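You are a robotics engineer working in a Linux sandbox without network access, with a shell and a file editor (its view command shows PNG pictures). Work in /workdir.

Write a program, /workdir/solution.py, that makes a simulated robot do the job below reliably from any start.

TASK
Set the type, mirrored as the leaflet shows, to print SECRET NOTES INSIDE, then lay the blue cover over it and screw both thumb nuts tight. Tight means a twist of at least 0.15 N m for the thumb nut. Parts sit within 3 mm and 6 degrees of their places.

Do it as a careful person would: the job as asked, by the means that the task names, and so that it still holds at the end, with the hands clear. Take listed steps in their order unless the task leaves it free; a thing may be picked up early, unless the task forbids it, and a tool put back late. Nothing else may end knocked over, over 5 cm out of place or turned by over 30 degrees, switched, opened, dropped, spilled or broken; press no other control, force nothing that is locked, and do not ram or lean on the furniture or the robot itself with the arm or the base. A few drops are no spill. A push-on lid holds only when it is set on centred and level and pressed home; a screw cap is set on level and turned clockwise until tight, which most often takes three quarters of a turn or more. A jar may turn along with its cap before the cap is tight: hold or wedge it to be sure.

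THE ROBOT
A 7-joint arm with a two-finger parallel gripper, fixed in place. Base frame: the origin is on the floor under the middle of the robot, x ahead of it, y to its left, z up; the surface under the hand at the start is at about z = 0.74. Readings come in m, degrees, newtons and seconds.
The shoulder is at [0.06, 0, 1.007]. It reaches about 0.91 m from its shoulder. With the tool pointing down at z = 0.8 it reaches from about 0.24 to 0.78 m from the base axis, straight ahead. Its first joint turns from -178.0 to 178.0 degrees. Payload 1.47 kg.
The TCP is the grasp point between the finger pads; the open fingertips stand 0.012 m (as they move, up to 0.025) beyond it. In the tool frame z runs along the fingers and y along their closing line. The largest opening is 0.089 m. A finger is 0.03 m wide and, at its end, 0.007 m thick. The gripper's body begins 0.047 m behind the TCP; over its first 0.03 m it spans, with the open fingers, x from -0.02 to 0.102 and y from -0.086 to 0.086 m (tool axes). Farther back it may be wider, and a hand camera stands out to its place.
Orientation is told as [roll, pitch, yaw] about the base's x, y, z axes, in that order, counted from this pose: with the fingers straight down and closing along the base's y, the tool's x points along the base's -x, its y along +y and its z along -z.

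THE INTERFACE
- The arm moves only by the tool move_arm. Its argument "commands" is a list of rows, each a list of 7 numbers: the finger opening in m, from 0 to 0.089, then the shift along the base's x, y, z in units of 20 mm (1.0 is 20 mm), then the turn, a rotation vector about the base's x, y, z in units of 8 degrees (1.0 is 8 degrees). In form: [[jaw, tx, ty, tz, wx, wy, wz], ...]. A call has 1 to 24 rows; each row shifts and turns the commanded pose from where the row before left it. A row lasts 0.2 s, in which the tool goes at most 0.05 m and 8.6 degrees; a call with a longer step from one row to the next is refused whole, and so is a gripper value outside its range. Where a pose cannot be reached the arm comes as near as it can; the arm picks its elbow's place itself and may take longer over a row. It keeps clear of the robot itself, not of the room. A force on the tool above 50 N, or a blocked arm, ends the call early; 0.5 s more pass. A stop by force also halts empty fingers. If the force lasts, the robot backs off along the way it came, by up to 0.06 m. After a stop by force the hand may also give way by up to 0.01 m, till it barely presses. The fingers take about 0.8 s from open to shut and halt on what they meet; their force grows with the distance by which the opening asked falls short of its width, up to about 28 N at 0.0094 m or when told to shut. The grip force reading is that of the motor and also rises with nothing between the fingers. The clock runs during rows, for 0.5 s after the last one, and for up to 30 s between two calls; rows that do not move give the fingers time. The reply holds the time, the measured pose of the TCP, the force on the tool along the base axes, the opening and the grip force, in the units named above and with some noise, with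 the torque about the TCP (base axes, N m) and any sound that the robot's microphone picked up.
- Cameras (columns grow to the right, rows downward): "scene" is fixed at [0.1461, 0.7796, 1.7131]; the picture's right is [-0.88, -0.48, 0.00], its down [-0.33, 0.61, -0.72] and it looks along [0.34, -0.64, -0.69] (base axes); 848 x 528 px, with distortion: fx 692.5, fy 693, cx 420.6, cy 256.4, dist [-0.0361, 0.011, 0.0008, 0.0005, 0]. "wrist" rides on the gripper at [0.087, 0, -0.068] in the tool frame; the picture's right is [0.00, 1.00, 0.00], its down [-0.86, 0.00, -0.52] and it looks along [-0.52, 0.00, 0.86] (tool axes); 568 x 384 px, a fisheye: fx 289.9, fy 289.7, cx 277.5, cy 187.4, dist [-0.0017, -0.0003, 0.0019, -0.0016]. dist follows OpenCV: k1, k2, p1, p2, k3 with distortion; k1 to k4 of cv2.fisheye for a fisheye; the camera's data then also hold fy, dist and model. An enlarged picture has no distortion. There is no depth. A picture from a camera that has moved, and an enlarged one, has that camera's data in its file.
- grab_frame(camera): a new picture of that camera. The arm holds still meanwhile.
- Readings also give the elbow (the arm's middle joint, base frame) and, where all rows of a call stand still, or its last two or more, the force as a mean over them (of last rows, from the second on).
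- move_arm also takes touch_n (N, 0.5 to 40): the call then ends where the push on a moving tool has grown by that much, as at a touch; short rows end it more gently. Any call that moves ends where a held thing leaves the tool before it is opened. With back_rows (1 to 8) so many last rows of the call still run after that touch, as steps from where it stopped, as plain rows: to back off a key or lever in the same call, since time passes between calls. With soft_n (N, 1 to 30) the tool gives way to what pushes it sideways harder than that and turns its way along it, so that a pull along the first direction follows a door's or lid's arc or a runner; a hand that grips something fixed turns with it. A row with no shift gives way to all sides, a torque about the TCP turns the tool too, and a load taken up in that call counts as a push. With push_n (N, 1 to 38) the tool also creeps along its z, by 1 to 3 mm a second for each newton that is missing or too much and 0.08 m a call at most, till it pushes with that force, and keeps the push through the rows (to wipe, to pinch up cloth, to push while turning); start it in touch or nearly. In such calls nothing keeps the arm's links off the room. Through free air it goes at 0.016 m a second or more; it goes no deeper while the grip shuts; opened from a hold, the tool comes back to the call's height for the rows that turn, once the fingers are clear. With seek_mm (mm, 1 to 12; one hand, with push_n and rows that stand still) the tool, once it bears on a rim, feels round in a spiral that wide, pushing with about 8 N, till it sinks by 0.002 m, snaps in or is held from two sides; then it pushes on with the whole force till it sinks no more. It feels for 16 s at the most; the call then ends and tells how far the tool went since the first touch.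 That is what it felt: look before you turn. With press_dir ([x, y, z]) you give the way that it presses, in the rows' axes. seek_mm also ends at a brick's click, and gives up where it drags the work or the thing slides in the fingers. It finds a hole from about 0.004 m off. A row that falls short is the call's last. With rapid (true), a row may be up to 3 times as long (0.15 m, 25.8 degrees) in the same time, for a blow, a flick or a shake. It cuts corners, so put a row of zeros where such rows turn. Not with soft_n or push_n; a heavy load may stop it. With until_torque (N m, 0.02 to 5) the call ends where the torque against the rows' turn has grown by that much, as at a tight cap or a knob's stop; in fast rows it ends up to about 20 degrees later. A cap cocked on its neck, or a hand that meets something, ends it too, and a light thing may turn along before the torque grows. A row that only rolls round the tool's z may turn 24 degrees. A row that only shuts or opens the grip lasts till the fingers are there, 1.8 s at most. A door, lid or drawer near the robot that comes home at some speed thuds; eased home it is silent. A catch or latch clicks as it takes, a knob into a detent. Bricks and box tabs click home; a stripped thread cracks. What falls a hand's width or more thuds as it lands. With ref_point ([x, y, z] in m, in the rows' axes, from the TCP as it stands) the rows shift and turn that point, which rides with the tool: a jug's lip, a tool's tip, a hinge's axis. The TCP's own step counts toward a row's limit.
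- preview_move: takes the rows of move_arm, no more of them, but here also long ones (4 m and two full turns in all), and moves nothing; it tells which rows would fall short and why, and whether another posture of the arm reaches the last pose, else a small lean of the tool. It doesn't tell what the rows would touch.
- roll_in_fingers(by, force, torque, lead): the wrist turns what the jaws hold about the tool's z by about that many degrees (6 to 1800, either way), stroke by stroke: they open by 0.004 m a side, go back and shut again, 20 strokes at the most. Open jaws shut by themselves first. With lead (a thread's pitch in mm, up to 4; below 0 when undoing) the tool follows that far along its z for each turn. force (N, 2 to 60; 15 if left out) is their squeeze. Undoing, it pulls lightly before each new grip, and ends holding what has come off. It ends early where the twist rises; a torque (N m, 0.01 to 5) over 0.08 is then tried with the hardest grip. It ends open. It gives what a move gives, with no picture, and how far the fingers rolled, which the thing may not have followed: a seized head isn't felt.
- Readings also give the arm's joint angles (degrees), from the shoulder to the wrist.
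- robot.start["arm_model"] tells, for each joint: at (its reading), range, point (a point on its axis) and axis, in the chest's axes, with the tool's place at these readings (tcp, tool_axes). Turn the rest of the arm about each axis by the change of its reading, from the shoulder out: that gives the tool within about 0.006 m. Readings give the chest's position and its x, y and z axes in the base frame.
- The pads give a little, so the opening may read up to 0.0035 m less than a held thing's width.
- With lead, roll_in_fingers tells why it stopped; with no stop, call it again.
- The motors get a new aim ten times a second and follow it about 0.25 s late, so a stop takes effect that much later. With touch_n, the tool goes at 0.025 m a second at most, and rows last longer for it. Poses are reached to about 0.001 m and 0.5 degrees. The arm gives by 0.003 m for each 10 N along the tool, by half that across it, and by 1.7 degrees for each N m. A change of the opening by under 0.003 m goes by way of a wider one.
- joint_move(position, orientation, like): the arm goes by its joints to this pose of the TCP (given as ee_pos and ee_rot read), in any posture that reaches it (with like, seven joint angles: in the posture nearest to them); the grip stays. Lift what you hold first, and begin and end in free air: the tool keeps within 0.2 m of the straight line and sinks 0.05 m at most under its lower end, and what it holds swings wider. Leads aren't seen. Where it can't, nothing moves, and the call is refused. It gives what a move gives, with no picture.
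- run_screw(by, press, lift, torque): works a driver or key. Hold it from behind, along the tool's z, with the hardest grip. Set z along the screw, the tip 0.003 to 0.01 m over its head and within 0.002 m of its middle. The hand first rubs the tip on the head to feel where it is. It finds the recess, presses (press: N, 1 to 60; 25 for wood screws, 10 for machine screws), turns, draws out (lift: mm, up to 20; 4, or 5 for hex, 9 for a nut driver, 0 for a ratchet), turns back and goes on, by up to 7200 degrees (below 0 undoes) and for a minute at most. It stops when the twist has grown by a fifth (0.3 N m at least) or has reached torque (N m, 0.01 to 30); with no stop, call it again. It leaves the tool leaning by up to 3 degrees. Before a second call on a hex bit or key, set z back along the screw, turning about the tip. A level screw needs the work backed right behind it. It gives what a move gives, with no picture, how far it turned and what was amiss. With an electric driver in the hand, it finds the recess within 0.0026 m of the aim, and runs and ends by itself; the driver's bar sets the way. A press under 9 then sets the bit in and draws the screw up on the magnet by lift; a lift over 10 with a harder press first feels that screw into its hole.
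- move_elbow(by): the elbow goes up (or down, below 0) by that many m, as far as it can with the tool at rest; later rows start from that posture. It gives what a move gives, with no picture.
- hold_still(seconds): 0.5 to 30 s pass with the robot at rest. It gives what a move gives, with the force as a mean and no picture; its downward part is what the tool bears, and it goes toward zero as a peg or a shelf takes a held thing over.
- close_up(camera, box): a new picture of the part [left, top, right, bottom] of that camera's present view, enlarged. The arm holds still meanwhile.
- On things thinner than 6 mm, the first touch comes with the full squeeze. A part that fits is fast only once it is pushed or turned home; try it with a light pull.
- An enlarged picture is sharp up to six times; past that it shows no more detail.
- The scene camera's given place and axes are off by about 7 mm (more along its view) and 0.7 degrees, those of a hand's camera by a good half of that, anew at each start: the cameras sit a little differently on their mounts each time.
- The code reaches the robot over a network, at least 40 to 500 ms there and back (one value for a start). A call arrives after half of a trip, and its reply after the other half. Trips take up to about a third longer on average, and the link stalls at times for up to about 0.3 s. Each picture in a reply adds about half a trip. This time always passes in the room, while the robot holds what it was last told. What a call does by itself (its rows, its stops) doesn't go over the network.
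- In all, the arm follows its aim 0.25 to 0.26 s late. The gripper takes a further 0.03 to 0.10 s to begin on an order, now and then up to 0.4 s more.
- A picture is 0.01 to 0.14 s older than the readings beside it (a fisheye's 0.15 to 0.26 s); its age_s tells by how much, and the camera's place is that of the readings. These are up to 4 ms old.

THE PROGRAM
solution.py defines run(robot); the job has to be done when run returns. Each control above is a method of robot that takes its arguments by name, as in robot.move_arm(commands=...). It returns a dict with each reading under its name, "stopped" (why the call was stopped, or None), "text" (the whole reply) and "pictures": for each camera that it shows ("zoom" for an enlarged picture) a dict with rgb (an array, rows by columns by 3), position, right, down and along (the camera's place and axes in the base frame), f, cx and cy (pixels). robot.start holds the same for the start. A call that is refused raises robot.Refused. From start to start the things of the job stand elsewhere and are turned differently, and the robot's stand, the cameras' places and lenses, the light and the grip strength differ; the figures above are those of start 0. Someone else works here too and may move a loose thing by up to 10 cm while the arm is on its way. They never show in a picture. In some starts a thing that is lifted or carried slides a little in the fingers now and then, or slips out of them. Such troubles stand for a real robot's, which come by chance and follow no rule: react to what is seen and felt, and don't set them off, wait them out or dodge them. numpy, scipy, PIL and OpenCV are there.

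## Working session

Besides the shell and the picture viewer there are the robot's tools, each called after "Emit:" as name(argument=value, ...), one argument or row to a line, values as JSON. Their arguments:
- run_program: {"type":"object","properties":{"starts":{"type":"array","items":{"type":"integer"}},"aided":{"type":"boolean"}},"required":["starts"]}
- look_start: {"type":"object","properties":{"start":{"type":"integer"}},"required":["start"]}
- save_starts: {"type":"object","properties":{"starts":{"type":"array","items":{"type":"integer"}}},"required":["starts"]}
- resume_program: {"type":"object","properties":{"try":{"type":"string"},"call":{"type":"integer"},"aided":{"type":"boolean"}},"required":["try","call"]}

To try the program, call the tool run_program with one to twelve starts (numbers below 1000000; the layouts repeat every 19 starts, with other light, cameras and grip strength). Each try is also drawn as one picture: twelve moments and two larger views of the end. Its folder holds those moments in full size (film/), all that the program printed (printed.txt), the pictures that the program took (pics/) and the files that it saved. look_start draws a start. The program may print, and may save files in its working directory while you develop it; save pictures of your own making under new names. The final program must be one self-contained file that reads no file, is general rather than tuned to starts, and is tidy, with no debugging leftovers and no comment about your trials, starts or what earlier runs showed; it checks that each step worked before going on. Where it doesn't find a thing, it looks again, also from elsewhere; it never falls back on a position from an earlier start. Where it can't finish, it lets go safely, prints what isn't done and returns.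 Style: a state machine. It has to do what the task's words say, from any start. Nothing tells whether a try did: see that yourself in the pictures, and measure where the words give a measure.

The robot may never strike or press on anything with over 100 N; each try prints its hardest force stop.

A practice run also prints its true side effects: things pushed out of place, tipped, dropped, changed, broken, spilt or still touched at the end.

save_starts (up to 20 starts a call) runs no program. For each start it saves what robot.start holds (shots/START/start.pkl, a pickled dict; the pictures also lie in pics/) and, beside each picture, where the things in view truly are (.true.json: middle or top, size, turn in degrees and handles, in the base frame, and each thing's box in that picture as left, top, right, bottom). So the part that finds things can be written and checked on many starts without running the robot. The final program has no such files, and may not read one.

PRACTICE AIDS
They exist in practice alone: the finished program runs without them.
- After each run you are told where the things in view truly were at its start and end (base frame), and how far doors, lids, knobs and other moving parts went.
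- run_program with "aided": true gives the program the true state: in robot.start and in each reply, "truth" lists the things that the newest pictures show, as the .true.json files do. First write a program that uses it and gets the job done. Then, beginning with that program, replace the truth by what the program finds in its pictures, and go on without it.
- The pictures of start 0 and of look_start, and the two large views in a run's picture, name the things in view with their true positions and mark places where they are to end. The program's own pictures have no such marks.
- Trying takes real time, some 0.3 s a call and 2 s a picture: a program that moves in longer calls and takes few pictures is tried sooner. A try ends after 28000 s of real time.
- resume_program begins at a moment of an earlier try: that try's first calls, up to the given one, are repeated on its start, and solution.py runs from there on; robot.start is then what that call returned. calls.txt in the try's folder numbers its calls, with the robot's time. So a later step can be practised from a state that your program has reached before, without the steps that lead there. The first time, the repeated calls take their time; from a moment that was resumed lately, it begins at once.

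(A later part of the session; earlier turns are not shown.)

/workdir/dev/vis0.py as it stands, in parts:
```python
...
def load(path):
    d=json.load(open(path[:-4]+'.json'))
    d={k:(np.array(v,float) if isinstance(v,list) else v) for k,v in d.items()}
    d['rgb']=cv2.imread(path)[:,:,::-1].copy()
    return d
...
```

```bash
cd /workdir; cat src/b_vision.py
```

```text
# ---------------------------------------------------------------- pictures

def pixels(lens, rays):
    """Pixels of rays given in the camera's axes; a whole wrist picture is a fisheye's."""
    if lens.get("model") == "fisheye":
        radius = np.hypot(rays[..., 0], rays[..., 1]) + 1e-12
        angle = np.arctan2(radius, rays[..., 2])
        gain = angle * np.polyval([*lens["dist"][::-1], 1.0], angle ** 2) / radius
    else:
        gain = 1 / np.maximum(rays[..., 2], 1e-3)
    return (rays[..., :2] * gain[..., None] * [lens["f"], lens.get("fy", lens["f"])]
            + [lens["cx"], lens["cy"]])


class View:
    """A wrist picture with its camera, corrected for how the camera really sits."""

    def __init__(self, picture, opening, mount, white):
        self.picture = picture
        rgb = cv2.GaussianBlur(np.asarray(picture["rgb"], np.float32) / white, (0, 0), 0.6)
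        self.grey = rgb.mean(2)
        self.light = self.grey / (cv2.GaussianBlur(self.grey, (0, 0), 15) + 12)
        self.tint = rgb[..., 0] - rgb[..., 2]
        self.warmth = self.tint / (rgb[..., 0] + rgb[..., 2] + 16)
        self.blue = np.clip(-self.warmth, 0, None)
        u, _, vt = np.linalg.svd([picture["right"], picture["down"], picture["along"]])
        self.given_axes = u @ vt
        self.hand = np.eye(4)
        self.hand[:3, :3] = self.given_axes.T @ CAMERA_AXES
        self.hand[:3, 3] = picture["position"] - self.hand[:3, :3] @ CAMERA_AT
        self.set_mount(mount)
        self.clear = np.ones(self.grey.shape, np.float32)
        for box in hand_boxes(opening)[:6]:
            self.hide(apply(self.hand, corners(box + [[-0.001], [0.001]])))

    def copy(self):
        twin = copy(self)
        twin.clear = self.clear.copy()
        return twin

    def set_mount(self, mount):
        self.axes = Rotation.from_rotvec(mount[3:]).as_matrix() @ self.given_axes
        self.eye = np.asarray(self.picture["position"]) + mount[:3] @ self.given_axes

    def project(self, points):
        return pixels(self.picture, (np.asarray(points) - self.eye) @ self.axes.T)

    def scale(self, point):
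        """Pixels for each m at that point."""
        return self.picture["f"] / np.linalg.norm(point - self.eye, axis=-1)

    def silhouette(self, points):
        mask = np.zeros(self.grey.shape, np.uint8)
        hull = cv2.convexHull(np.round(self.project(points) * 8).astype(np.int32))
        return cv2.fillConvexPoly(mask, hull, 1, shift=3) > 0

    def hide(self, points):
        """Mark what a convex thing with these corners covers."""
        self.clear[self.silhouette(points)] = 0

    def sample(self, channel, points):
        return read(channel, self.project(points))

    def sees(self, points):
        return self.sample(self.clear, points) > 0.99

    def chart(self, channel, middle, half, step):
        """A channel and its clear part as seen from straight above, x to the right, y down."""
        line = np.arange(-round(half / step), round(half / step) + 1) * step
        points = np.stack([*np.meshgrid(line, line), np.zeros((len(line),) * 2)], -1) + middle
        uv = self.project(points).astype(np.float32)
        return (cv2.remap(channel, uv, None, cv2.INTER_LINEAR, borderMode=cv2.BORDER_REPLICATE),
                cv2.remap(self.clear, uv, None, cv2.INTER_LINEAR) > 0.99, points)

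    def footprint(self, z):
        """Middle and half width of what an enlarged picture shows at that height."""
        lens = self.picture
        height, width = self.grey.shape
        rays = np.c_[(grid([0, width], [0, height]) - [lens["cx"], lens["cy"]]) / lens["f"],
                     np.ones(4)] @ self.axes
        rays[:, 2] = np.minimum(rays[:, 2], -0.5 * np.hypot(rays[:, 0], rays[:, 1]))
        ground = self.eye + rays * ((z - self.eye[2]) / rays[:, 2:])
        return (ground.min(0) + ground.max(0)) / 2, np.ptp(ground, axis=0).max() / 2


def read(channel, uv):
    return map_coordinates(channel, [uv[..., 1], uv[..., 0]], order=1)


# ---------------------------------------------------------------- fitting outlines

def sides(half, z, middle=(0.0, 0.0), spacing=0.005):
    """Points on a level rectangle, each with its outward direction."""
    edges = []
    for axis, sign in itertools.product((0, 1), (1, -1)):
        count = int(2 * half[1 - axis] / spacing)
        part = np.zeros((count, 2, 3))
        part[:, 0] = (*middle, z)
        part[:, 0, axis] += sign * half[axis]
        part[:, 0, 1 - axis] += np.linspace(-1, 1, count) * (half[1 - axis] - 0.003)
        part[:, 1, axis] = sign
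        edges.append(part)
    return np.concatenate(edges)


def facing(view, pose, edges):
    """How squarely the wall under each edge faces the camera, below 0 if it is turned away."""
    sight = apply(inverse(pose), view.eye) - edges[:, 0]
    return (sight * edges[:, 1]).sum(1) / np.linalg.norm(sight, axis=1)


def inward(edges):
    return edges * [[1], [-1]]


def lowered_walls(view, pose, edges, thickness):
    """The silhouette of a slab: its lower edge where its wall is seen, else its upper one."""
    edges = edges.copy()
    edges[facing(view, pose, edges) > 0, 0, 2] -= thickness
    return edges


PLATE_RIM = sides(PLATE_HALF, PLATE_TOP)
PLATE_FACE = sides(np.subtract(PLATE_HALF, 0.0002), PLATE_TOP)
CELL_RIMS = np.concatenate([sides(CELL_HALF, PLATE_TOP, (x, y), 0.0045) for _, x, y in CELLS])


def plate_edges(view, pose):
    """The plate's edges that show well from here, with the direction in which it gets lighter."""
    scale = view.scale(place_of(pose))
    return np.concatenate([lowered_walls(view, pose, PLATE_RIM, PLATE_TOP),
                           inward(PLATE_FACE)[facing(view, pose, PLATE_FACE) * scale > 300],
                           CELL_RIMS[facing(view, pose, CELL_RIMS) * scale < -420]])


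@cache
def cover_rim():
    body, tab = sides(COVER_BODY, COVER_THICK), sides(COVER_TAB, COVER_THICK)
    slots = [sides((0.011 * len(word) - 0.0015, 0.0105), COVER_THICK, (0, (1 - row) * 0.037))
             for row, word in enumerate(LINES)]
    return np.concatenate([body[abs(body[:, 0, 1]) > COVER_TAB[1] + 0.002],
                           tab[abs(tab[:, 0, 0]) > COVER_BODY[0] + 0.002], *map(inward, slots)])


def cover_edges(view, pose):
    return inward(lowered_walls(view, pose, cover_rim(), COVER_THICK))


def nut_edges(view, pose):
    rim = np.stack([circle(NUT_RADIUS - 0.0003, NUT_HEIGHT - 0.0005, 72), circle(1, 0, 72)], 1)
    return inward(lowered_walls(view, pose, rim, NUT_HEIGHT - 0.001))


def trace(view, channel, pose, edges, reach, contrast):
    """Find each edge across its direction; gives the points found, their pixels and normals."""
    points, rising = apply(pose, edges[:, 0]), edges[:, 1] @ pose[:3, :3].T
    uv = view.project(points)
    along = view.project(points + 1e-4 * np.cross(pose[:3, 2], rising)) - uv
    along /= np.linalg.norm(along, axis=1, keepdims=True)
    normal = along[:, ::-1] * [-1, 1]
    normal *= np.sign(((view.project(points + 1e-4 * rising) - uv) * normal).sum(1))[:, None]
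    reach = max(2.0, reach * view.scale(place_of(pose)))
    steps = np.arange(-reach, reach + 0.01, 0.25)
    line = uv[:, None] + steps[:, None] * normal[:, None]
    profile = sum(read(channel, line + k * along[:, None]) for k in (-1.5, 0, 1.5)) / 3
    slope = gaussian_filter1d(np.gradient(profile, steps, axis=1), 2, axis=1)
    seen = (read(view.clear, line) > 0.99).all(1)
    peak = slope.argmax(1).clip(1, len(steps) - 2)
    a, b, c = (slope[np.arange(len(peak)), peak + k] for k in (-1, 0, 1))
    offset = steps[peak] + 0.25 * np.clip(0.5 * (a - c) / (a - 2 * b + c - 1e-9), -1, 1)
    good = seen & (b > contrast) & (peak > 1) & (peak < len(steps) - 2)
    return edges[good, 0], (uv + offset[:, None] * normal)[good], normal[good], seen.sum()


def misfit(view, pose, found):
    points, uv, normal, _ = found
    return ((view.project(apply(pose, points)) - uv) * normal).sum(1)


def nudged(pose, change, freedoms):
    """The pose moved in its own axes; freedoms 0 to 5 are x, y, z, roll, pitch and yaw."""
    full = np.zeros(6)
    full[list(freedoms)] = change
    return pose @ frame(full[:3] / 1000, *full[:2:-1])


LEVEL, FREE = (0, 1, 5), (0, 1, 2, 3, 4, 5)


def fit_edges(view, channel, pose, edges_of, freedoms, reaches, contrast=0.02, slack=0.0003):
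    """Fit a thing's edges; gives its pose, the share of its edges that fit and what was found."""
    for reach in reaches:
        found = trace(view, channel, pose, edges_of(view, pose), reach, contrast)
        if len(found[0]) < 12:
            return pose, 0.0, found
        tolerance = max(0.7, slack * view.scale(place_of(pose)))
        change = least_squares(
            lambda x: np.r_[misfit(view, nudged(pose, x, freedoms), found), 0.05 * x],
            np.zeros(len(freedoms)), loss="cauchy", f_scale=tolerance * max(0.5, reach / 0.003)).x
        pose = nudged(pose, change, freedoms)
    return pose, (abs(misfit(view, pose, found)) < tolerance).sum() / found[3], found


def search(view, channel, edges, z, middle, half, yaws, step=0.002):
    """The level pose at which a flat outline best matches the picture."""
    image, clear, points = view.chart(channel, (*middle[:2], z + edges[0, 0, 2]), half, step)
    slopes = np.stack(np.gradient(cv2.GaussianBlur(image, (0, 0), 1.5))[::-1], -1)
    slopes /= np.linalg.norm(slopes, axis=-1, keepdims=True) + 0.015
    slopes *= cv2.erode(clear.astype(np.uint8), np.ones((7, 7)))[..., None]
    size = int(np.linalg.norm(edges[:, 0, :2], axis=1).max() / step) + 2
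    best = (-1.0, None)
    for yaw in yaws:
        turned = apply(frame(yaw=yaw), edges)
        column, row = np.round(turned[:, 0, :2] / step).astype(int).T + size
        stencil = np.zeros((2 * size + 1, 2 * size + 1, 2), np.float32)
        stencil[row, column] = turned[:, 1, :2] / len(edges)
        score = sum(cv2.filter2D(slopes[..., k], -1, stencil[..., k],
                                 borderType=cv2.BORDER_CONSTANT) for k in (0, 1))
        if score.max() > best[0]:
            best = (score.max(), frame((*points.reshape(-1, 3)[score.argmax(), :2], z), yaw))
    return best[1], best[0]


# ---------------------------------------------------------------- finding the things

def find_plate(view, table, middle, half, yaw=-90.0, spread=90):
    yaws = yaw + np.arange(-spread, spread + 1, 2)
    return search(view, view.light, PLATE_RIM, table, middle, half, yaws)


def plate_support(view, pose):
    """The share of the plate's edges that are seen where they should be, lengthwise or across."""
    edges, shares = plate_edges(view, pose), []
    for axis in (0, 1):
        found = trace(view, view.light, pose, edges[edges[:, 1, axis] != 0], 0.0012, 0.02)
        near = abs(misfit(view, pose, found)) < max(0.8, 0.0005 * view.scale(place_of(pose)))
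        shares.append(near.sum() / max(found[3], 10))
    return min(shares)


def fit_plate(view, near):
    """The plate's pose, a few mm from that one at most, and how well the picture supports it."""
    best = (near, 0.0)
    starts = [(near, (0.0012, 0.001))] + [(near @ frame((x, y, 0)), (0.0035, 0.002, 0.001))
                                          for x in (0, 0.004, -0.004) for y in (0, 0.004, -0.004)]
    for start, reaches in starts:
        pose = fit_edges(view, view.light, start, plate_edges, LEVEL, reaches)[0]
        support = plate_support(view, pose)
        if support > best[1] + 0.05:
            best = (pose, support)
        if best[1] > 0.8:
            break
    return best


def find_cover(view, z, middle, half):
    return search(view, view.blue, inward(cover_rim()), z, middle, half, np.arange(-180, 0, 2.5))


def find_leaflet(view, table):
    """The middle of the leaflet's lower edge, by its blue figure and the panel around that."""
    def is_blue(x, y):
        return (((abs(x) < 0.136) & (abs(y - 0.179) < 0.089) | (abs(x) < 0.192) & (abs(y - 0.179) < 0.032))
                & (np.hypot(abs(x) - 0.167, y - 0.179) > 0.021))

    spots = grid(np.linspace(-0.21, 0.21, 29), np.linspace(0.06, 0.29, 16), [0.0])
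    wanted = is_blue(spots[:, 0], spots[:, 1]).astype(float)
    wanted = (wanted - wanted.mean()) / np.linalg.norm(wanted - wanted.mean())
    blue = cv2.morphologyEx((view.blue > 0.2).astype(np.float32), cv2.MORPH_CLOSE, np.ones((31, 31)))
    blue = cv2.GaussianBlur(blue, (0, 0), 3)
    best = (0.5, None)
    slope = frame(roll=90 - LEAFLET_LEAN)
    places = grid(np.arange(0.6, 1.05, 0.015), np.arange(-0.5, 0.5, 0.015), [table])
    for yaw in range(-110, -69, 5):
        seen = view.sample(blue, places[:, None] + apply(frame(yaw=yaw) @ slope, spots))
        score = seen @ wanted / (np.linalg.norm(seen - seen.mean(1, keepdims=True), axis=1) + 1)
        if score.max() > best[0]:
            best = (score.max(), frame(places[score.argmax()], yaw))
    if best[1] is None:
        return None
    panel = apply(slope, sides((0.197, 0.095), 0.0, (0, 0.178), 0.01))
    pose, share, _ = fit_edges(view, view.light, best[1], lambda *_: panel, LEVEL,
                               (0.02, 0.012, 0.006, 0.004), slack=0.003)
    log("leaflet fit", place_of(pose), yaw_of(pose), share)  #DBG
    return pose if share > 0.5 else best[1]


@cache
def glyph(letter, blur):
    """The letter as a picture of ink, 0.1 mm to the pixel, with y running down."""
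    ink = np.zeros((241, 241), np.uint8)
    outlines = [np.array(part.split(), np.int32).reshape(-1, 2) + 120
                for part in GLYPHS[letter].split("|")]
    return cv2.GaussianBlur(cv2.fillPoly(ink, outlines, 1).astype(np.float32), (0, 0), blur)


def unit(values):
    values = values - values.mean(-1, keepdims=True)
    return values / (np.linalg.norm(values, axis=-1, keepdims=True) + 1e-9)


BLOT = grid(*[np.linspace(-0.011, 0.011, 29)] * 2, [0.0])
FACE = grid(np.linspace(-0.0068, 0.0068, 28), np.linspace(-0.008, 0.008, 33), [LETTER_HEIGHT])
SHADING = np.linalg.qr(np.transpose([(FACE[:, 0] / 0.007) ** i * (FACE[:, 1] / 0.008) ** j
                                     for i in range(3) for j in range(3 - i)]))[0]
PROBES = np.diag([0.2, 0.2, 1.5])


def ink_at(letter, points, blur=3):
    return read(glyph(letter, blur), points[..., :2] * 1e4 + 120)


@cache
def blot_shapes():
    """Each letter at every turn around its centre of ink."""
    names, shapes = [], []
    for letter in GLYPHS:
        ink = ink_at(letter, BLOT)
        centre = ink @ BLOT / ink.sum()
        for yaw in range(0, 180 if letter in SAME_BOTH_WAYS else 360, 6):
            names.append((letter, yaw, centre))
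            shapes.append(unit(ink_at(letter, apply(frame(centre, -yaw), BLOT))))
    return names, np.array(shapes)


def letter_misfit(view, letter, pose):
    """A function that tells, for poses near this one, what the letter leaves unexplained of the
    block's top. The letter is raised, so its walls show, and the light on it is uneven."""
    sight = FACE - apply(inverse(pose), view.eye)
    blur = max(2, round(1e4 / view.scale(apply(pose, FACE[0]))))
    ink = np.max([ink_at(letter, FACE - sight / sight[:, 2:] * depth, blur)
                  for depth in (0, 0.0004, 0.0008)], 0)
    lettered = np.linalg.qr(np.c_[SHADING * (1 - ink)[:, None], ink])[0]

    def rest(poses):
        seen = view.sample(view.grey, np.array([apply(pose, FACE) for pose in poses]))
        seen = np.minimum(seen, 1.2 * np.percentile(seen, 85, axis=1, keepdims=True))
        plain = seen - seen @ SHADING @ SHADING.T
        left = np.where((plain @ ink)[:, None] < 0, seen - seen @ lettered @ lettered.T, plain)
        grain = np.full((len(seen), 1), 20.0)
        return np.c_[left, grain] / np.linalg.norm(np.c_[plain, grain], axis=1, keepdims=True)
    return rest


def likeness_of(rest):
    return np.sqrt(max(0.0, 1 - (rest ** 2).sum()))


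def fit_letter(view, letter, pose):
    """Fit a standing block by the letter on its top; gives the pose and the likeness, 1 at best."""
    rest = letter_misfit(view, letter, pose)
    nearby = [shifted(pose, by) for by in grid(*[np.linspace(-0.0018, 0.0018, 5)] * 2, [0.0])]
    pose = nearby[(rest(nearby) ** 2).sum(1).argmin()]
    probes = [nudged(np.eye(4), change, LEVEL) for change in np.r_[np.zeros((1, 3)), PROBES, -PROBES]]
    for _ in range(6):
        left = rest(pose @ probes)
        change = np.linalg.lstsq((left[1:4] - left[4:]).T / 2, -left[0], rcond=None)[0]
        pose = nudged(pose, np.clip(change, -3, 3) @ PROBES, LEVEL)
    return pose, likeness_of(rest([pose]))


@dataclass
class Thing:
    kind: str
    pose: np.ndarray
    score: float = 0.0


def block_corners(pose):
    return apply(pose, np.concatenate([corners(FOOT), corners(STEM), corners(RUBBER)]))


def is_wooden(view, pose):
    """Whether wood shows where the block's flanks would, as far as they can be seen."""
    top = view.silhouette(apply(pose, corners(RUBBER) * [1.1, 1.1, 1]))
    flanks = view.silhouette(block_corners(pose)) & (view.clear > 0) & ~top
    if view.blue[top].mean() > 0.06:
        return False
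    return flanks.sum() < 0.3 * top.sum() or np.mean(view.warmth[flanks] > 0.12) > 0.6


def read_letter(view, blot, centre, table):
    """The block that best explains a dark blot around that centre, or None."""
    names, shapes = blot_shapes()
    likeness = shapes @ unit(blot)
    tried, fits = [], []
    for index in np.argsort(-likeness)[:30]:
        letter, yaw, ink = names[index]
        if likeness[index] < max(0.7, likeness.max() - 0.1):
            break
        if all(letter != other or abs(wrap(yaw - turn)) > 30 for other, turn in tried):
            tried.append((letter, yaw))
            guess = frame((*centre[:2], table), yaw) @ frame(-ink)
            fits.append(Thing(letter, *fit_letter(view, letter, guess)))
    return max(fits, key=lambda fit: fit.score, default=None)


def find_blocks(view, table):
    """The blocks that stand on the table, each with its letter."""
    step = 0.0004
    area = view.footprint(table + LETTER_HEIGHT)
    grey, clear, points = view.chart(view.grey, *area, step)
    wood = cv2.blur(np.float32(view.chart(view.warmth, *area, step)[0] > 0.15), (65, 65))
    paper = cv2.dilate(cv2.GaussianBlur(grey, (0, 0), 1), np.ones((21, 21)))
    blocks = []
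    for darker in (0.6, 0.45, 0.72, 0.3):
        count, labels, stats, centres = cv2.connectedComponentsWithStats(
            np.uint8((grey < darker * paper) & clear), connectivity=4)
        for label in range(1, count):
            width, height, size = stats[label, 2:] * [step, step, step ** 2]
            column, row = centres[label].astype(int)
            centre = points[row, column]
            if (not (30e-6 < size < 160e-6 and 0.010 < max(width, height) < 0.021)
                    or wood[row, column] < 0.02
                    or any(apart(frame(centre), block.pose) < 0.012 for block in blocks)):
                continue
            spots = np.round(BLOT[:, :2] / step + centres[label]).astype(int).clip(0, len(grey) - 1)
            block = read_letter(view, 1.0 * (labels[spots[:, 1], spots[:, 0]] == label), centre, table)
            if (block and block.score > 0.89 and view.sees(apply(block.pose, FACE[::5])).all()
                    and is_wooden(view, block.pose)):
                blocks.append(block)
    return blocks


def nut_corners(pose):
    return apply(pose, np.r_[circle(NUT_RADIUS, 0), circle(NUT_RADIUS, NUT_HEIGHT)])


def find_nuts(view, z):
    """The nuts that lie at that height: round, of the right size, yellow and with a hole."""
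    step = 0.001
    warmth, clear, points = view.chart(view.warmth, *view.footprint(z + NUT_HEIGHT), step)
    radius = np.hypot(*np.mgrid[-24:25, -24:25]) * step
    rim, around = (0.010 < radius) & (radius < 0.013), (0.018 < radius) & (radius < 0.024)
    score = cv2.filter2D(np.clip(warmth, 0, 0.9) * clear, -1, rim / rim.sum() - around / around.sum())
    peaks = (score > 0.2) & (score == cv2.dilate(score, np.ones((21, 21))))
    nuts = []
    for centre in points[peaks]:
        pose, share, _ = fit_edges(view, view.warmth, frame((*centre[:2], z)), nut_edges, (0, 1),
                                   (0.005, 0.003, 0.002), contrast=0.01, slack=0.0007)
        if view.sees(nut_corners(pose)).all():
            brass = np.percentile(view.warmth[view.silhouette(nut_corners(pose))], 90)
            beside = view.sample(view.warmth, apply(pose, circle(0.027, NUT_HEIGHT / 2)))
            if (brass > 0.5 and share > 0.4 or share > 0.9) and np.mean(beside > 0.4) < 0.2:
                nuts.append(Thing("nut", pose, share))
    return nuts


def stud_depth(view, near):
    """How far the grey end of the stud lies below the top of the nut, or None if it doesn't show."""
    def far_rim(view, pose):
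        edges = nut_edges(view, pose)
        return edges[edges[:, 0, 2] > NUT_HEIGHT / 2]

    fits = [fit_edges(view, view.tint / 200, raised(near, by), far_rim, (0, 1), (0.003, 0.0015),
                      0.01, 0.0006) for by in (0, 0.003)]
    pose, share, _ = max(fits, key=lambda fit: fit[1])
    sight = apply(inverse(pose), view.eye) - NUT_HEIGHT * UP
    hole = grid(*[np.linspace(-0.004, 0.004, 33)] * 2, [NUT_HEIGHT])
    grey = hole[view.sample(view.warmth, apply(pose, hole)) < 0.12]
    log("stud", share, len(grey))  #DBG
    if share < 0.4 or len(grey) < 100:
        return None
    along = grey[:, :2] @ sight[:2] / np.linalg.norm(sight[:2])
    log("stud ends", np.percentile(along, [2, 50, 98]) * 1000, sight[2] / np.linalg.norm(sight[:2]))  #DBG
    return (np.percentile(along, 2) + STUD_END) * sight[2] / np.linalg.norm(sight[:2])


def fit_held_block(view, letter, expected):
    """Where a block sits in the fingers, by the two ends of its wooden flank and then by its letter.
    One picture doesn't tell how low it hangs, so its foot keeps the height that is expected."""
    rest = letter_misfit(view, letter, view.hand @ expected)
    taps = np.linspace(-2, 2, 9)
    weights = taps * np.exp(-taps ** 2 / 2) / 2.3
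    edges = np.array([(FOOT[0][0] + FOOT_BEVEL, 0, 0), (RUBBER[0][0], 0, RUBBER[0][2])])
    edges = edges[:, None, None] + grid([0.0], np.linspace(-0.006, 0.006, 7), [0.0])
    flank = apply(view.hand @ expected, edges[0, 0] + (0.001, 0, 0.016))
    warmth = np.minimum(view.warmth / max(np.median(view.sample(view.warmth, flank)), 0.2), 1)
    tint = view.tint / max(2 * np.median(view.sample(view.tint, flank)), 40)

    def pose_of(x):
        return frame((x[0] / 1000, np.clip(x[1], -0.3, 0.3) / 1000, expected[2, 3]), pitch=2 * x[2])

    def parts(x, channel, blur):
        pose = view.hand @ pose_of(x)
        lines = edges + taps[:, None, None] * blur * np.array([0.7, 0, 0.7])
        foot, rubber = view.sample(channel, apply(pose, lines)).mean(2) @ weights
        return likeness_of(rest([pose])), foot, -rubber

    trials = [np.array([top - 1.1 * pitch, 0.0, pitch]) + [expected[0, 3] * 1000, 0, 0]
              for top in np.arange(-10, 10.1, 0.6) for pitch in np.arange(-12, 12.1, 0.75)]
    best = max(trials, key=lambda x: np.dot(parts(x, warmth, 0.0007), (0.2, 1, 1.5)))
    for blur in (0.0005, 0.0002):
        simplex = best + np.r_[np.zeros((1, 3)), np.eye(3)] * blur * 1000
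        best = minimize(lambda x: -np.dot(parts(x, tint, blur), (1, 1.5, 0.7)), best, method="Nelder-Mead",
                        options={"initial_simplex": simplex, "xatol": 0.02, "fatol": 1e-4}).x
    found = parts(best, warmth, 0.0007)
    log("held", (best * [1, 1, 2] - [expected[0, 3] * 1000, 0, 0]).round(2), np.round(found, 3))  #DBG
    return pose_of(best) if np.greater(found, (0.35, 0.25, 0.1)).all() else None


def find_blobs(view, warm, z):
    """The middles of the patches of wood or brass that could be a block or a nut."""
    chart, clear, points = view.chart(warm, *view.footprint(z), 0.001)
    patches = cv2.morphologyEx(np.uint8((chart > 0.5) & clear), cv2.MORPH_OPEN, np.ones((5, 5)))
    _, _, stats, centres = cv2.connectedComponentsWithStats(patches)
    return [points[int(row), int(column)] for (column, row), area in zip(centres[1:], stats[1:, 4])
            if 70 < area < 2500]


STRAY_PARTS = {"stray block": (corners(FOOT), corners(STEM)), "stray nut": (nut_corners(np.eye(4)),)}
RUBBER_CORNERS = corners((RUBBER[0], (*RUBBER[1][:2], LETTER_HEIGHT)))
ATTITUDES = [(heading, lean, spin) for lean in (0, 25, 55, 94, 135, 180)
             for heading in range(0, 360, 24 if lean % 180 else 360) for spin in range(0, 180, 30)]


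def inside(view, points, uv):
    """How many pixels deep these pixels lie in the silhouette of a convex thing."""
    hull = cv2.convexHull(np.float32(view.project(points)))[:, 0]
    normals = (np.roll(hull, -1, 0) - hull)[:, ::-1] * [-1, 1]
    normals /= np.linalg.norm(normals, axis=1, keepdims=True) + 1e-9
    return (uv @ normals.T - (hull * normals).sum(1)).min(1)


def warm_shape(view, kind, pose, uv, blur):
    """How far these pixels would show the wood or brass of a thing in that pose, from 0 to 1."""
    depth = np.max([inside(view, apply(pose, part), uv) for part in STRAY_PARTS[kind]], 0)
    if kind == "stray block" and apply(inverse(pose), view.eye)[2] > STEM[1][2]:
        depth = np.minimum(depth, -inside(view, apply(pose, RUBBER_CORNERS), uv))
    return expit(depth / (blur * view.scale(place_of(pose))))


def fit_stray(evidence, near):
    """The block or nut, lying anyhow near that point, that explains what several views show.
    Each piece of evidence is a view, its unexplained warm pixels and the pixels that count."""
    disc = grid(*[np.arange(-0.03, 0.0301, 0.0013)] * 2)
    disc = disc[np.linalg.norm(disc, axis=1) < 0.03]
    for _ in range(3):
        windows = [view.project(near) + disc * view.scale(near) for view, _, _ in evidence]
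        seen = [(view, uv[counts], read(warm, uv[counts])) for (view, warm, care), uv in zip(evidence, windows)
                for counts in [read(np.float32(care), uv) > 0.99]]
        middles = [(view, warm @ uv / warm.sum()) for view, uv, warm in seen if warm.sum() > 25]
        if len(middles) < 2:
            return None
        near = least_squares(lambda point: np.concatenate(
            [view.project(point) - middle for view, middle in middles] + [50 * (point - near)]), near).x
    warm = np.concatenate([part for _, _, part in seen])

    def shape(kind, pose, blur):
        return np.concatenate([warm_shape(view, kind, pose, uv, blur) for view, uv, _ in seen])

    def refine(kind, pose):
        for blur in (0.0012, 0.0004):
            change = least_squares(lambda x: shape(kind, nudged(pose, x, FREE), blur) - warm, np.zeros(6),
                                   x_scale=(1, 1, 1, 4, 4, 4), ftol=1e-3, max_nfev=20,
                                   jac=lambda x: jacobian(lambda x: shape(kind, nudged(pose, x, FREE), blur), x)).x
            pose = nudged(pose, change, FREE)
        model = shape(kind, pose, 0.0002)
        return Thing(kind, pose, 2 * (model @ warm) / (model @ model + warm @ warm))

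    fits = []
    for kind, height, count in (("stray block", 0.013, 8), ("stray nut", NUT_HEIGHT / 2, 2)):
        poses = [frame(near, heading, lean) @ frame((0, 0, -height), spin) for heading, lean, spin in ATTITUDES
                 if kind == "stray block" or not spin]
        poses.sort(key=lambda pose: np.linalg.norm(shape(kind, pose, 0.0012) - warm))
        fits += [refine(kind, pose) for pose in poses[:count]]
    log("stray fits", [(f.kind[6], round(float(f.score), 3), round(lean_of(f.pose))) for f in fits])  #DBG
    return max(fits, key=lambda fit: fit.score)


def jacobian(function, x, step=0.05):
    at = function(x)
    return np.transpose([(function(x + step * change) - at) / step for change in np.eye(len(x))])


def calibrate(views, plate):
    """Fit how the camera sits and where the plate lies to pictures from several sides."""
    def matches(depth):
        for view in views:
            view.set_mount(np.r_[0, 0, depth, 0, 0, 0])
        return [find_plate(view, plate[2, 3], place_of(plate), 0.16, yaw_of(plate), 8) for view in views]

    depth = max(np.arange(-0.03, 0.031, 0.004), key=lambda depth: sum(score for _, score in matches(depth)))
    found = [fit_edges(view, view.light, pose, plate_edges, FREE, (0.004, 0.003, 0.002))[2]
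             for view, (pose, _) in zip(views, matches(depth))]
    log("depth", depth)  #DBG

    def residuals(x):
        for view in views:
            view.set_mount(x[:6] / 1000)
        pose = nudged(plate, x[6:], (0, 1, 2, 5))
        return np.concatenate([misfit(view, pose, edges) for view, edges in zip(views, found)])

    x = np.r_[0, 0, 1000 * depth, np.zeros(7)]
    for scale, reach in ((5.0, 0.003), (1.0, 0.002), (0.4, 0.0015), (0.4, 0.0015)):
        x = least_squares(lambda x: np.r_[residuals(x), 0.02 * x], x, loss="cauchy", f_scale=scale).x
        residuals(x)
        pose = nudged(plate, x[6:], (0, 1, 2, 5))
        found = [trace(view, view.light, pose, plate_edges(view, pose), reach, 0.02) for view in views]
    shares = [(abs(misfit(view, pose, edges)) < 0.7).sum() / max(edges[3], 60)
              for view, edges in zip(views, found)]
    log("calibration", x.round(2), np.round(shares, 2), [e[3] for e in found], place_of(pose).round(5), yaw_of(pose))  #DBG
    return x[:6] / 1000, pose, min(shares)
```

```bash
cd /workdir; ls runs/028_start16 runs/028_start16/film; grep -n "leaflet\|^STATE" runs/028_start16/log.txt | awk 'NR<8 || /survey|examine|look_around|leaflet/' | head -40; cat dev/off.py
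```

```text
runs/028_start16:
calls.txt
film
film.png
log.txt
pics
printed.txt
solution.py

runs/028_start16/film:
00_0s.png
01_43s.png
02_117s.png
03_152s.png
04_218s.png
05_311s.png
06_437s.png
07_609s.png
08_849s.png
09_1003s.png
10_1175s.png
11_1333s.png
2:STATE locate 0 None
6:leaflet fit [0.7865, -0.0869, 0.74] -91.586 1.0
7:leaflet [0.7865, -0.0869, 0.74] -91.586 [0.9757999777793884, 1.009600043296814, 1.013100028038025]
12:STATE calibrate 31 None
36:leaflet fit [0.7862, -0.0911, 0.74] -90.826 0.8295
37:STATE survey 103 None
96:STATE choose 207 None
258:STATE look_around 424 ('E', [0.5378, -0.054, 0.8358], -141)
580:STATE survey 827 ('N', [0.533, -0.1022, 0.748], -90)
626:STATE survey 898 ('N', [0.533, -0.1022, 0.748], -90)
725:STATE examine 1030 ('N', [0.533, -0.1022, 0.748], -90)
739:STATE examine 1044 ('N', [0.533, -0.1022, 0.748], -90)
751:STATE examine 1063 ('N', [0.533, -0.1022, 0.748], -90)
763:STATE survey 1080 ('N', [0.533, -0.1022, 0.748], -90)
809:STATE survey 1138 ('N', [0.533, -0.1022, 0.748], -90)
908:STATE examine 1272 ('N', [0.533, -0.1022, 0.748], -90)
923:STATE survey 1286 ('N', [0.533, -0.1022, 0.748], -90)
969:STATE survey 1349 ('N', [0.533, -0.1022, 0.748], -90)
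import sys,json,glob,time,os; import numpy as np, cv2
import types
S=types.ModuleType('S'); sys.modules['S']=S
exec(''.join(open(f).read() for f in sorted(glob.glob('/workdir/src/[a-z]_*.py'))),S.__dict__)
globals().update({k:v for k,v in S.__dict__.items() if not k.startswith('__')})
def pic(path):
    d=json.load(open(path[:-4]+'.json')); d['rgb']=cv2.imread(path)[:,:,::-1].copy(); return d
def view(path,opening=0.089,mount=np.zeros(6),white=np.ones(3,np.float32)):
    return View(pic(path),opening,np.asarray(mount),np.asarray(white,np.float32))
def white_of(path):
    rgb=pic(path)['rgb'][60:230,120:450].reshape(-1,3).astype(np.float32); w=np.median(rgb/(rgb.mean(1,keepdims=True)+1e-3),0); return w
def draw(v,pts,img=None,col=(255,0,255)):
    img=v.picture['rgb'].copy() if img is None else img
    for p in v.project(pts):
        if np.all(np.abs(p)<1e4): cv2.circle(img,(int(round(p[0]*8)),int(round(p[1]*8))),8,col,-1,cv2.LINE_AA,3)
    return img
def sheet(ims,cols,out='dev/m.png',scale=1.0):
    h=max(i.shape[0] for i in ims); w=max(i.shape[1] for i in ims)
    ims=[np.pad(i,((0,h-i.shape[0]),(0,w-i.shape[1]),(0,0))) for i in ims]
    while len(ims)%cols: ims.append(ims[0]*0)
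    m=np.vstack([np.hstack(ims[k:k+cols]) for k in range(0,len(ims),cols)])
    if scale!=1: m=cv2.resize(m,None,fx=scale,fy=scale,interpolation=cv2.INTER_AREA)
    cv2.imwrite(out,m[:,:,::-1])
```

View /workdir/runs/028_start16/film/11_1333s.png

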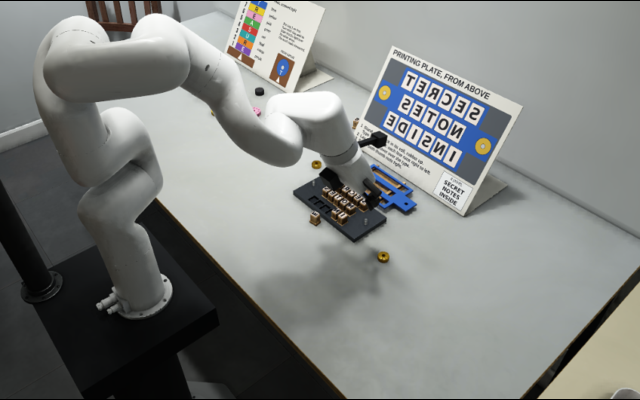

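```bash
cd /workdir; sed -n 36,96p runs/028_start16/log.txt | grep -v "^   #" | cut -c1-400; ls runs/028_start16/pics | head -30; cat dev/t41.py | head -40
```

```text
leaflet fit [0.7862, -0.0911, 0.74] -90.826 0.8295
STATE survey 103 None
cover [0.7, -0.0854, 0.7506] -90.7053 0.7213 0.9257 296
cover [0.7, -0.0854, 0.7506] -90.7053 0.7213 0.9257 296
cover [0.7, -0.0854, 0.7506] -90.7053 0.7212 0.9257 296
cover [0.7, -0.0854, 0.7506] -90.7048 0.723 0.9324 296
seen [('N', 0.6296, -0.3534, np.float64(91.7), 0.989)]
seen [('E', 0.6116, -0.2227, np.float64(148.8), 0.979)]
seen [('D', 0.7511, 0.0725, np.float64(95.7), 0.98), ('T', 0.6723, 0.1642, np.float64(-94.4), 0.985), ('S', 0.8596, 0.1651, np.float64(-71.2), 0.977), ('C', 0.7819, 0.192, np.float64(-178.3), 0.972), ('nut', 0.6404, 0.1004, np.float64(-0.0), 0.931)]
seen [('S', 0.8592, 0.1654, np.float64(-71.7), 0.979), ('C', 0.7816, 0.1922, np.float64(-178.7), 0.975), ('I', 0.6512, 0.3109, np.float64(-8.1), 0.989)]
seen [('I', 0.4826, 0.1297, np.float64(61.5), 0.989), ('T', 0.6716, 0.1638, np.float64(-94.1), 0.983), ('T', 0.5611, 0.2142, np.float64(-142.3), 0.984), ('I', 0.6509, 0.3102, np.float64(-7.8), 0.992)]
seen [('S', 0.4476, -0.029, np.float64(32.9), 0.972), ('I', 0.4832, 0.1293, np.float64(61.4), 0.989), ('T', 0.6721, 0.1632, np.float64(-93.7), 0.983), ('T', 0.5616, 0.2137, np.float64(-142.3), 0.982)]
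seen [('S', 0.4513, -0.3753, np.float64(120.8), 0.974), ('N', 0.6285, -0.3532, np.float64(91.7), 0.986), ('N', 0.5742, -0.33, np.float64(0.9), 0.98), ('E', 0.6113, -0.2227, np.float64(148.7), 0.978), ('R', 0.4173, -0.1609, np.float64(69.4), 0.981), ('E', 0.4055, -0.0989, np.float64(124.9), 0.98), ('nut', 0.5312, -0.2653, np.float64(-0.0), 1.0)]
seen [('S', 0.4523, -0.3757, np.float64(119.8), 0.98), ('N', 0.6294, -0.3538, np.float64(91.3), 0.986), ('N', 0.575, -0.3305, np.float64(0.9), 0.985), ('nut', 0.5324, -0.2664, np.float64(-0.0), 0.542)]
seen [('S', 0.4517, -0.3761, np.float64(120.1), 0.98), ('O', 0.3985, -0.335, np.float64(-19.9), 0.981)]
seen [('O', 0.3982, -0.3346, np.float64(160.2), 0.976), ('R', 0.4173, -0.1616, np.float64(69.6), 0.986), ('E', 0.4055, -0.0997, np.float64(125.2), 0.984)]
seen [('E', 0.4052, -0.0992, np.float64(125.5), 0.981), ('S', 0.4475, -0.0291, np.float64(32.9), 0.979), ('I', 0.483, 0.1292, np.float64(61.2), 0.991), ('E', 0.3679, 0.1699, np.float64(77.7), 0.982), ('E', 0.4575, 0.1842, np.float64(-136.5), 0.981)]
missing {}
STATE choose 207 None
000_scene.json
000_scene.png
000_wrist.json
000_wrist.png
004_wrist.json
004_wrist.png
008_wrist.json
008_wrist.png
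012_zoom.json
012_zoom.png
015_zoom.json
015_zoom.png
020_zoom.json
020_zoom.png
024_zoom.json
024_zoom.png
028_zoom.json
028_zoom.png
031_zoom.json
031_zoom.png
034_zoom.json
034_zoom.png
040_zoom.json
040_zoom.png
045_zoom.json
045_zoom.png
048_zoom.json
048_zoom.png
050_zoom.json
050_zoom.png
import sys; sys.path.insert(0,'dev')
from off import *; from pairs import *
w=World(); w.plate=frame((0.52,0.08,0.74),-90); w.ground=[np.array(p) for p in ((0.38,-0.2),(0.75,-0.2),(0.75,0.4),(0.38,0.4))]; w.set_cells=[0,1,2,3]
for name,pose in (('lying',frame((0.6,-0.1,0.7494),40,94.5)),('lyingy',frame((0.45,0.3,0.7514),10,0,94.5)),('far',frame((0.78,0.3,0.7494),130,94.5)),('plate',frame((0.536,0.035,0.7665),70,0,-94.5)),('rim',frame((0.543,0.129,0.755),-50)),('upside',frame((0.6,-0.1,0.7714),40,180)),('cell',w.cell(4)),('nut',frame((0.6,-0.1,0.7535),40,90)),('nutflat',frame((0.52,0.08,0.755),40,0))):
    th=Thing('stray nut' if 'nut' in name else 'stray block',pose); t=time.time()
    g=w.grasp_for(th) or w.grasp_for(th,0.0005); t1=time.time()-t
    if not g: print(name,None,t1); continue
    h=w.parking(th.kind,g.hold,g.release,g.width+0.014,place_of(pose))
    print(name,place_of(g.hand).round(3),'tw',round(twist_of(g.hand)),'p',round(pitch_of(g.hand)),'rel',g.release,g.final,round(g.width,4),round(g.opening,4),'|',h is not None and (place_of(h).round(3),round(twist_of(h)),round(lean_of(h@g.hold))),round(t1,1),round(time.time()-t-t1,1))
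```

```bash
cd /workdir; nproc; ls shots | head -30; python3 - <<'E'
import json,glob
f=sorted(glob.glob('shots/16/pics/*true.json')+glob.glob('shots/16/*true.json'))
print(f)
for g in f:
    d=json.load(open(g)); print(g,len(d))
    for t in (d if isinstance(d,list) else d.get('things',d)): print(str(t)[:200])
E
```

```text
2
0
1
10
11
12
13
14
15
16
17
18
2
3
4
5
6
7
8
9
['shots/16/pics/000_scene.true.json', 'shots/16/pics/000_wrist.true.json']
shots/16/pics/000_scene.true.json 2
{'name': 'type block', 'centre': [0.448, -0.03, 0.756], 'size': [0.019, 0.023, 0.032], 'yaw': 33.0, 'tilt': 0, 'foot_top_z': [0.74, 0.771], 'box': [378, 278, 394, 297]}
{'name': 'type block', 'centre': [0.612, -0.224, 0.756], 'size': [0.019, 0.023, 0.032], 'yaw': 149.0, 'tilt': 0, 'foot_top_z': [0.74, 0.771], 'box': [515, 292, 528, 312]}
{'name': 'type block', 'centre': [0.782, 0.191, 0.756], 'size': [0.019, 0.023, 0.032], 'yaw': -178.0, 'tilt': 0, 'foot_top_z': [0.74, 0.771], 'box': [433, 162, 446, 179]}
{'name': 'type block', 'centre': [0.417, -0.162, 0.756], 'size': [0.019, 0.023, 0.032], 'yaw': 69.0, 'tilt': 0, 'foot_top_z': [0.74, 0.771], 'box': [411, 325, 427, 346]}
{'name': 'type block', 'centre': [0.405, -0.1, 0.756], 'size': [0.019, 0.023, 0.032], 'yaw': 125.0, 'tilt': 0, 'foot_top_z': [0.74, 0.771], 'box': [385, 309, 399, 330]}
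{'name': 'type block', 'centre': [0.561, 0.214, 0.756], 'size': [0.019, 0.023, 0.032], 'yaw': -142.0, 'tilt': 0, 'foot_top_z': [0.74, 0.771], 'box': [350, 196, 363, 212]}
{'name': 'type block', 'centre': [0.575, -0.331, 0.756], 'size': [0.019, 0.023, 0.032], 'yaw': -179.0, 'tilt': 0, 'foot_top_z': [0.74, 0.771], 'box': [544, 335, 562, 357]}
{'name': 'type block', 'centre': [0.399, -0.335, 0.756], 'size': [0.019, 0.023, 0.032], 'yaw': -20.0, 'tilt': 0, 'foot_top_z': [0.74, 0.771], 'box': [473, 391, 489, 414]}
{'name': 'type block', 'centre': [0.672, 0.163, 0.756], 'size': [0.019, 0.023, 0.032], 'yaw': -94.0, 'tilt': 0, 'foot_top_z': [0.74, 0.771], 'box': [405, 186, 418, 203]}
{'name': 'type block', 'centre': [0.457, 0.184, 0.756], 'size': [0.019, 0.023, 0.032], 'yaw': -136.0, 'tilt': 0, 'foot_top_z': [0.74, 0.771], 'box': [318, 223, 332, 240]}
{'name': 'type block', 'centre': [0.452, -0.377, 0.756], 'size': [0.019, 0.023, 0.032], 'yaw': 120.0, 'tilt': 0, 'foot_top_z': [0.74, 0.771], 'box': [515, 389, 530, 413]}
{'name': 'type block', 'centre': [0.483, 0.129, 0.756], 'size': [0.019, 0.023, 0.032], 'yaw': 61.0, 'tilt': 0, 'foot_top_z': [0.74, 0.771], 'box': [345, 230, 357, 248]}
{'name': 'type block', 'centre': [0.629, -0.354, 0.756], 'size': [0.019, 0.023, 0.032], 'yaw': -88.0, 'tilt': 0, 'foot_top_z': [0.74, 0.771], 'box': [575, 327, 593, 349]}
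{'name': 'type block', 'centre': [0.86, 0.164, 0.756], 'size': [0.019, 0.023, 0.032], 'yaw': -72.0, 'tilt': 0, 'foot_top_z': [0.74, 0.771], 'box': [466, 155, 477, 170]}
{'name': 'type block', 'centre': [0.651, 0.31, 0.756], 'size': [0.019, 0.023, 0.032], 'yaw': -8.0, 'tilt': 0, 'foot_top_z': [0.74, 0.771], 'box': [357, 162, 369, 179]}
{'name': 'type block', 'centre': [0.752, 0.072, 0.756], 'size': [0.019, 0.023, 0.032], 'yaw': 96.0, 'tilt': 0, 'foot_top_z': [0.74, 0.771], 'box': [459, 190, 473, 208]}
shots/16/pics/000_wrist.true.json 2
{'name': 'type block', 'centre': [0.448, -0.03, 0.756], 'size': [0.019, 0.023, 0.032], 'yaw': 33.0, 'tilt': 0, 'foot_top_z': [0.74, 0.771], 'box': [113, 122, 140, 148]}
{'name': 'type block', 'centre': [0.612, -0.224, 0.756], 'size': [0.019, 0.023, 0.032], 'yaw': 149.0, 'tilt': 0, 'foot_top_z': [0.74, 0.771], 'box': [53, 216, 71, 238]}
{'name': 'type block', 'centre': [0.782, 0.191, 0.756], 'size': [0.019, 0.023, 0.032], 'yaw': -178.0, 'tilt': 0, 'foot_top_z': [0.74, 0.771], 'box': [282, 297, 295, 314]}
{'name': 'type block', 'centre': [0.417, -0.162, 0.756], 'size': [0.019, 0.023, 0.032], 'yaw': 69.0, 'tilt': 0, 'foot_top_z': [0.74, 0.771], 'box': [38, 109, 62, 135]}
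{'name': 'type block', 'centre': [0.405, -0.1, 0.756], 'size': [0.019, 0.023, 0.032], 'yaw': 125.0, 'tilt': 0, 'foot_top_z': [0.74, 0.771], 'box': [65, 96, 93, 123]}
{'name': 'type block', 'centre': [0.561, 0.214, 0.756], 'size': [0.019, 0.023, 0.032], 'yaw': -142.0, 'tilt': 0, 'foot_top_z': [0.74, 0.771], 'box': [300, 196, 320, 224]}
{'name': 'type block', 'centre': [0.575, -0.331, 0.756], 'size': [0.019, 0.023, 0.032], 'yaw': -179.0, 'tilt': 0, 'foot_top_z': [0.74, 0.771], 'box': [11, 199, 28, 216]}
{'name': 'type block', 'centre': [0.399, -0.335, 0.756], 'size': [0.019, 0.023, 0.032], 'yaw': -20.0, 'tilt': 0, 'foot_top_z': [0.74, 0.771], 'box': [-23, 111, -2, 133]}
{'name': 'type block', 'centre': [0.672, 0.163, 0.756], 'size': [0.019, 0.023, 0.032], 'yaw': -94.0, 'tilt': 0, 'foot_top_z': [0.74, 0.771], 'box': [267, 255, 280, 277]}
{'name': 'type block', 'centre': [0.457, 0.184, 0.756], 'size': [0.019, 0.023, 0.032], 'yaw': -136.0, 'tilt': 0, 'foot_top_z': [0.74, 0.771], 'box': [279, 126, 302, 154]}
{'name': 'type block', 'centre': [0.452, -0.377, 0.756], 'size': [0.019, 0.023, 0.032], 'yaw': 120.0, 'tilt': 0, 'foot_top_z': [0.74, 0.771], 'box': [-24, 140, -5, 161]}
{'name': 'type block', 'centre': [0.483, 0.129, 0.756], 'size': [0.019, 0.023, 0.032], 'yaw': 61.0, 'tilt': 0, 'foot_top_z': [0.74, 0.771], 'box': [236, 145, 257, 173]}
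{'name': 'type block', 'centre': [0.629, -0.354, 0.756], 'size': [0.019, 0.023, 0.032], 'yaw': -88.0, 'tilt': 0, 'foot_top_z': [0.74, 0.771], 'box': [15, 220, 32, 238]}
{'name': 'type block', 'centre': [0.86, 0.164, 0.756], 'size': [0.019, 0.023, 0.032], 'yaw': -72.0, 'tilt': 0, 'foot_top_z': [0.74, 0.771], 'box': [268, 317, 280, 335]}
{'name': 'type block', 'centre': [0.651, 0.31, 0.756], 'size': [0.019, 0.023, 0.032], 'yaw': -8.0, 'tilt': 0, 'foot_top_z': [0.74, 0.771], 'box': [354, 244, 374, 267]}
{'name': 'type block', 'centre': [0.752, 0.072, 0.756], 'size': [0.019, 0.023, 0.032], 'yaw': 96.0, 'tilt': 0, 'foot_top_z': [0.74, 0.771], 'box': [216, 284, 231, 305]}
```

```bash
cd /workdir; for k in $(seq 0 18); do f=$(ls -d runs/*_start$k/log.txt 2>/dev/null | xargs grep -l "^leaflet fit" 2>/dev/null | tail -1); echo -n "$k $f: "; [ -n "$f" ] && (grep "^leaflet fit" $f | tail -1 | tr '\n' ' '; grep "^plate found" $f | tail -1) || echo; done; python3 - <<'E'
import json
for k in range(19):
    d=json.load(open(f'/workdir/shots/{k}/pics/000_scene.true.json')); th=d['things'] if 'things' in d else d
    far=[(t['centre'][:2],t['yaw']) for t in th if t['name']=='type block' and (t['centre'][0]>0.76 or abs(t['centre'][1])>0.5 or t['centre'][0]<0.33)]
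    print(k,far)
E
```

```text
0 runs/015_start0/log.txt: leaflet fit [0.8346, 0.0428, 0.7403] -86.4986 0.7808 plate found [0.566, -0.012, 0.74] -88.0 0.6304000020027161
1 runs/022_start1/log.txt: leaflet fit [0.8426, 0.0908, 0.7402] -86.7791 0.9014 plate found [0.566, 0.08, 0.74] -90.0 0.6021999716758728
2 runs/026_start2/log.txt: leaflet fit [0.7939, 0.0776, 0.7403] -89.6799 0.7662 plate found [0.52, 0.084, 0.74] -90.0 0.6467000246047974
3 runs/027_start3/log.txt: leaflet fit [0.7977, 0.0572, 0.7398] -89.1133 0.68 plate found [0.518, 0.08, 0.74] -90.0 0.6097999811172485
4 runs/015_start4/log.txt: leaflet fit [0.7945, -0.1223, 0.7402] -92.6194 0.8 plate found [0.52, -0.062, 0.74] -90.0 0.6723999977111816
5 runs/015_start5/log.txt: leaflet fit [0.7993, -0.0078, 0.7403] -88.8975 0.7722 plate found [0.52, -0.01, 0.74] -90.0 0.6491000056266785
6 runs/021_start6/log.txt: leaflet fit [0.8405, -0.1392, 0.7398] -88.9028 0.7662 plate found [0.574, -0.114, 0.74] -90.0 0.7709000110626221
7 : 
8 : 
9 : 
10 runs/024_start10/log.txt: leaflet fit [0.7848, 0.1373, 0.7403] -89.584 1.0 plate found [0.514, 0.08, 0.74] -90.0 0.5554999709129333
11 runs/027_start11/log.txt: leaflet fit [0.8457, 0.0263, 0.7403] -90.2542 0.8714 plate found [0.568, 0.036, 0.74] -90.0 0.6157000064849854
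12 runs/024_start12/log.txt: leaflet fit [0.8469, -0.0454, 0.7404] -90.2748 0.8056 plate found [0.57, -0.016, 0.74] -90.0 0.6941999793052673
13 runs/026_start13/log.txt: leaflet fit [0.7487, 0.0604, 0.7398] -90.8279 0.9906 plate found [0.516, 0.082, 0.74] -90.0 0.5838000178337097
14 runs/025_start14/log.txt: leaflet fit [0.8526, -0.1253, 0.7402] -89.7758 0.7534 plate found [0.568, -0.116, 0.74] -90.0 0.7797999978065491
15 runs/028_start15/log.txt: leaflet fit [0.7974, 0.2613, 0.74] -90.6907 1.0 plate found [0.52, 0.278, 0.74] -90.0 0.7759000062942505
16 runs/028_start16/log.txt: leaflet fit [0.7862, -0.0911, 0.74] -90.826 0.8295 plate found [0.57, -0.062, 0.74] -90.0 0.7318000197410583
17 runs/028_start17/log.txt: leaflet fit [0.8419, 0.0877, 0.7404] -86.7226 0.7887 plate found [0.568, 0.082, 0.74] -90.0 0.652999997138977
18 runs/028_start18/log.txt: leaflet fit [0.8525, 0.0676, 0.7406] -89.5552 0.7746 plate found [0.566, 0.032, 0.74] -90.0 0.6905999779701233
0 [([0.784, -0.298], -27.0), ([0.314, 0.116], 59.0)]
1 [([0.768, 0.296], -72.0), ([0.766, -0.167], 56.0)]
2 []
3 []
4 []
5 [([0.317, -0.012], -153.0), ([0.324, -0.111], -81.0), ([0.318, -0.184], -177.0)]
6 []
7 [([0.788, -0.159], -160.0)]
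8 [([0.772, 0.221], 81.0), ([0.762, -0.191], 59.0)]
9 []
10 []
11 [([0.796, 0.144], -75.0)]
12 [([0.804, 0.069], -161.0), ([0.792, -0.195], -166.0), ([0.81, 0.138], 80.0)]
13 []
14 [([0.81, -0.061], -177.0), ([0.797, 0.041], -78.0)]
15 [([0.557, 0.6], 120.0), ([0.383, 0.55], -52.0)]
16 [([0.782, 0.191], -178.0), ([0.86, 0.164], -72.0)]
17 [([0.792, -0.142], 120.0), ([0.826, 0.341], -36.0)]
18 [([0.813, -0.083], -18.0), ([0.767, -0.122], -90.0)]
```

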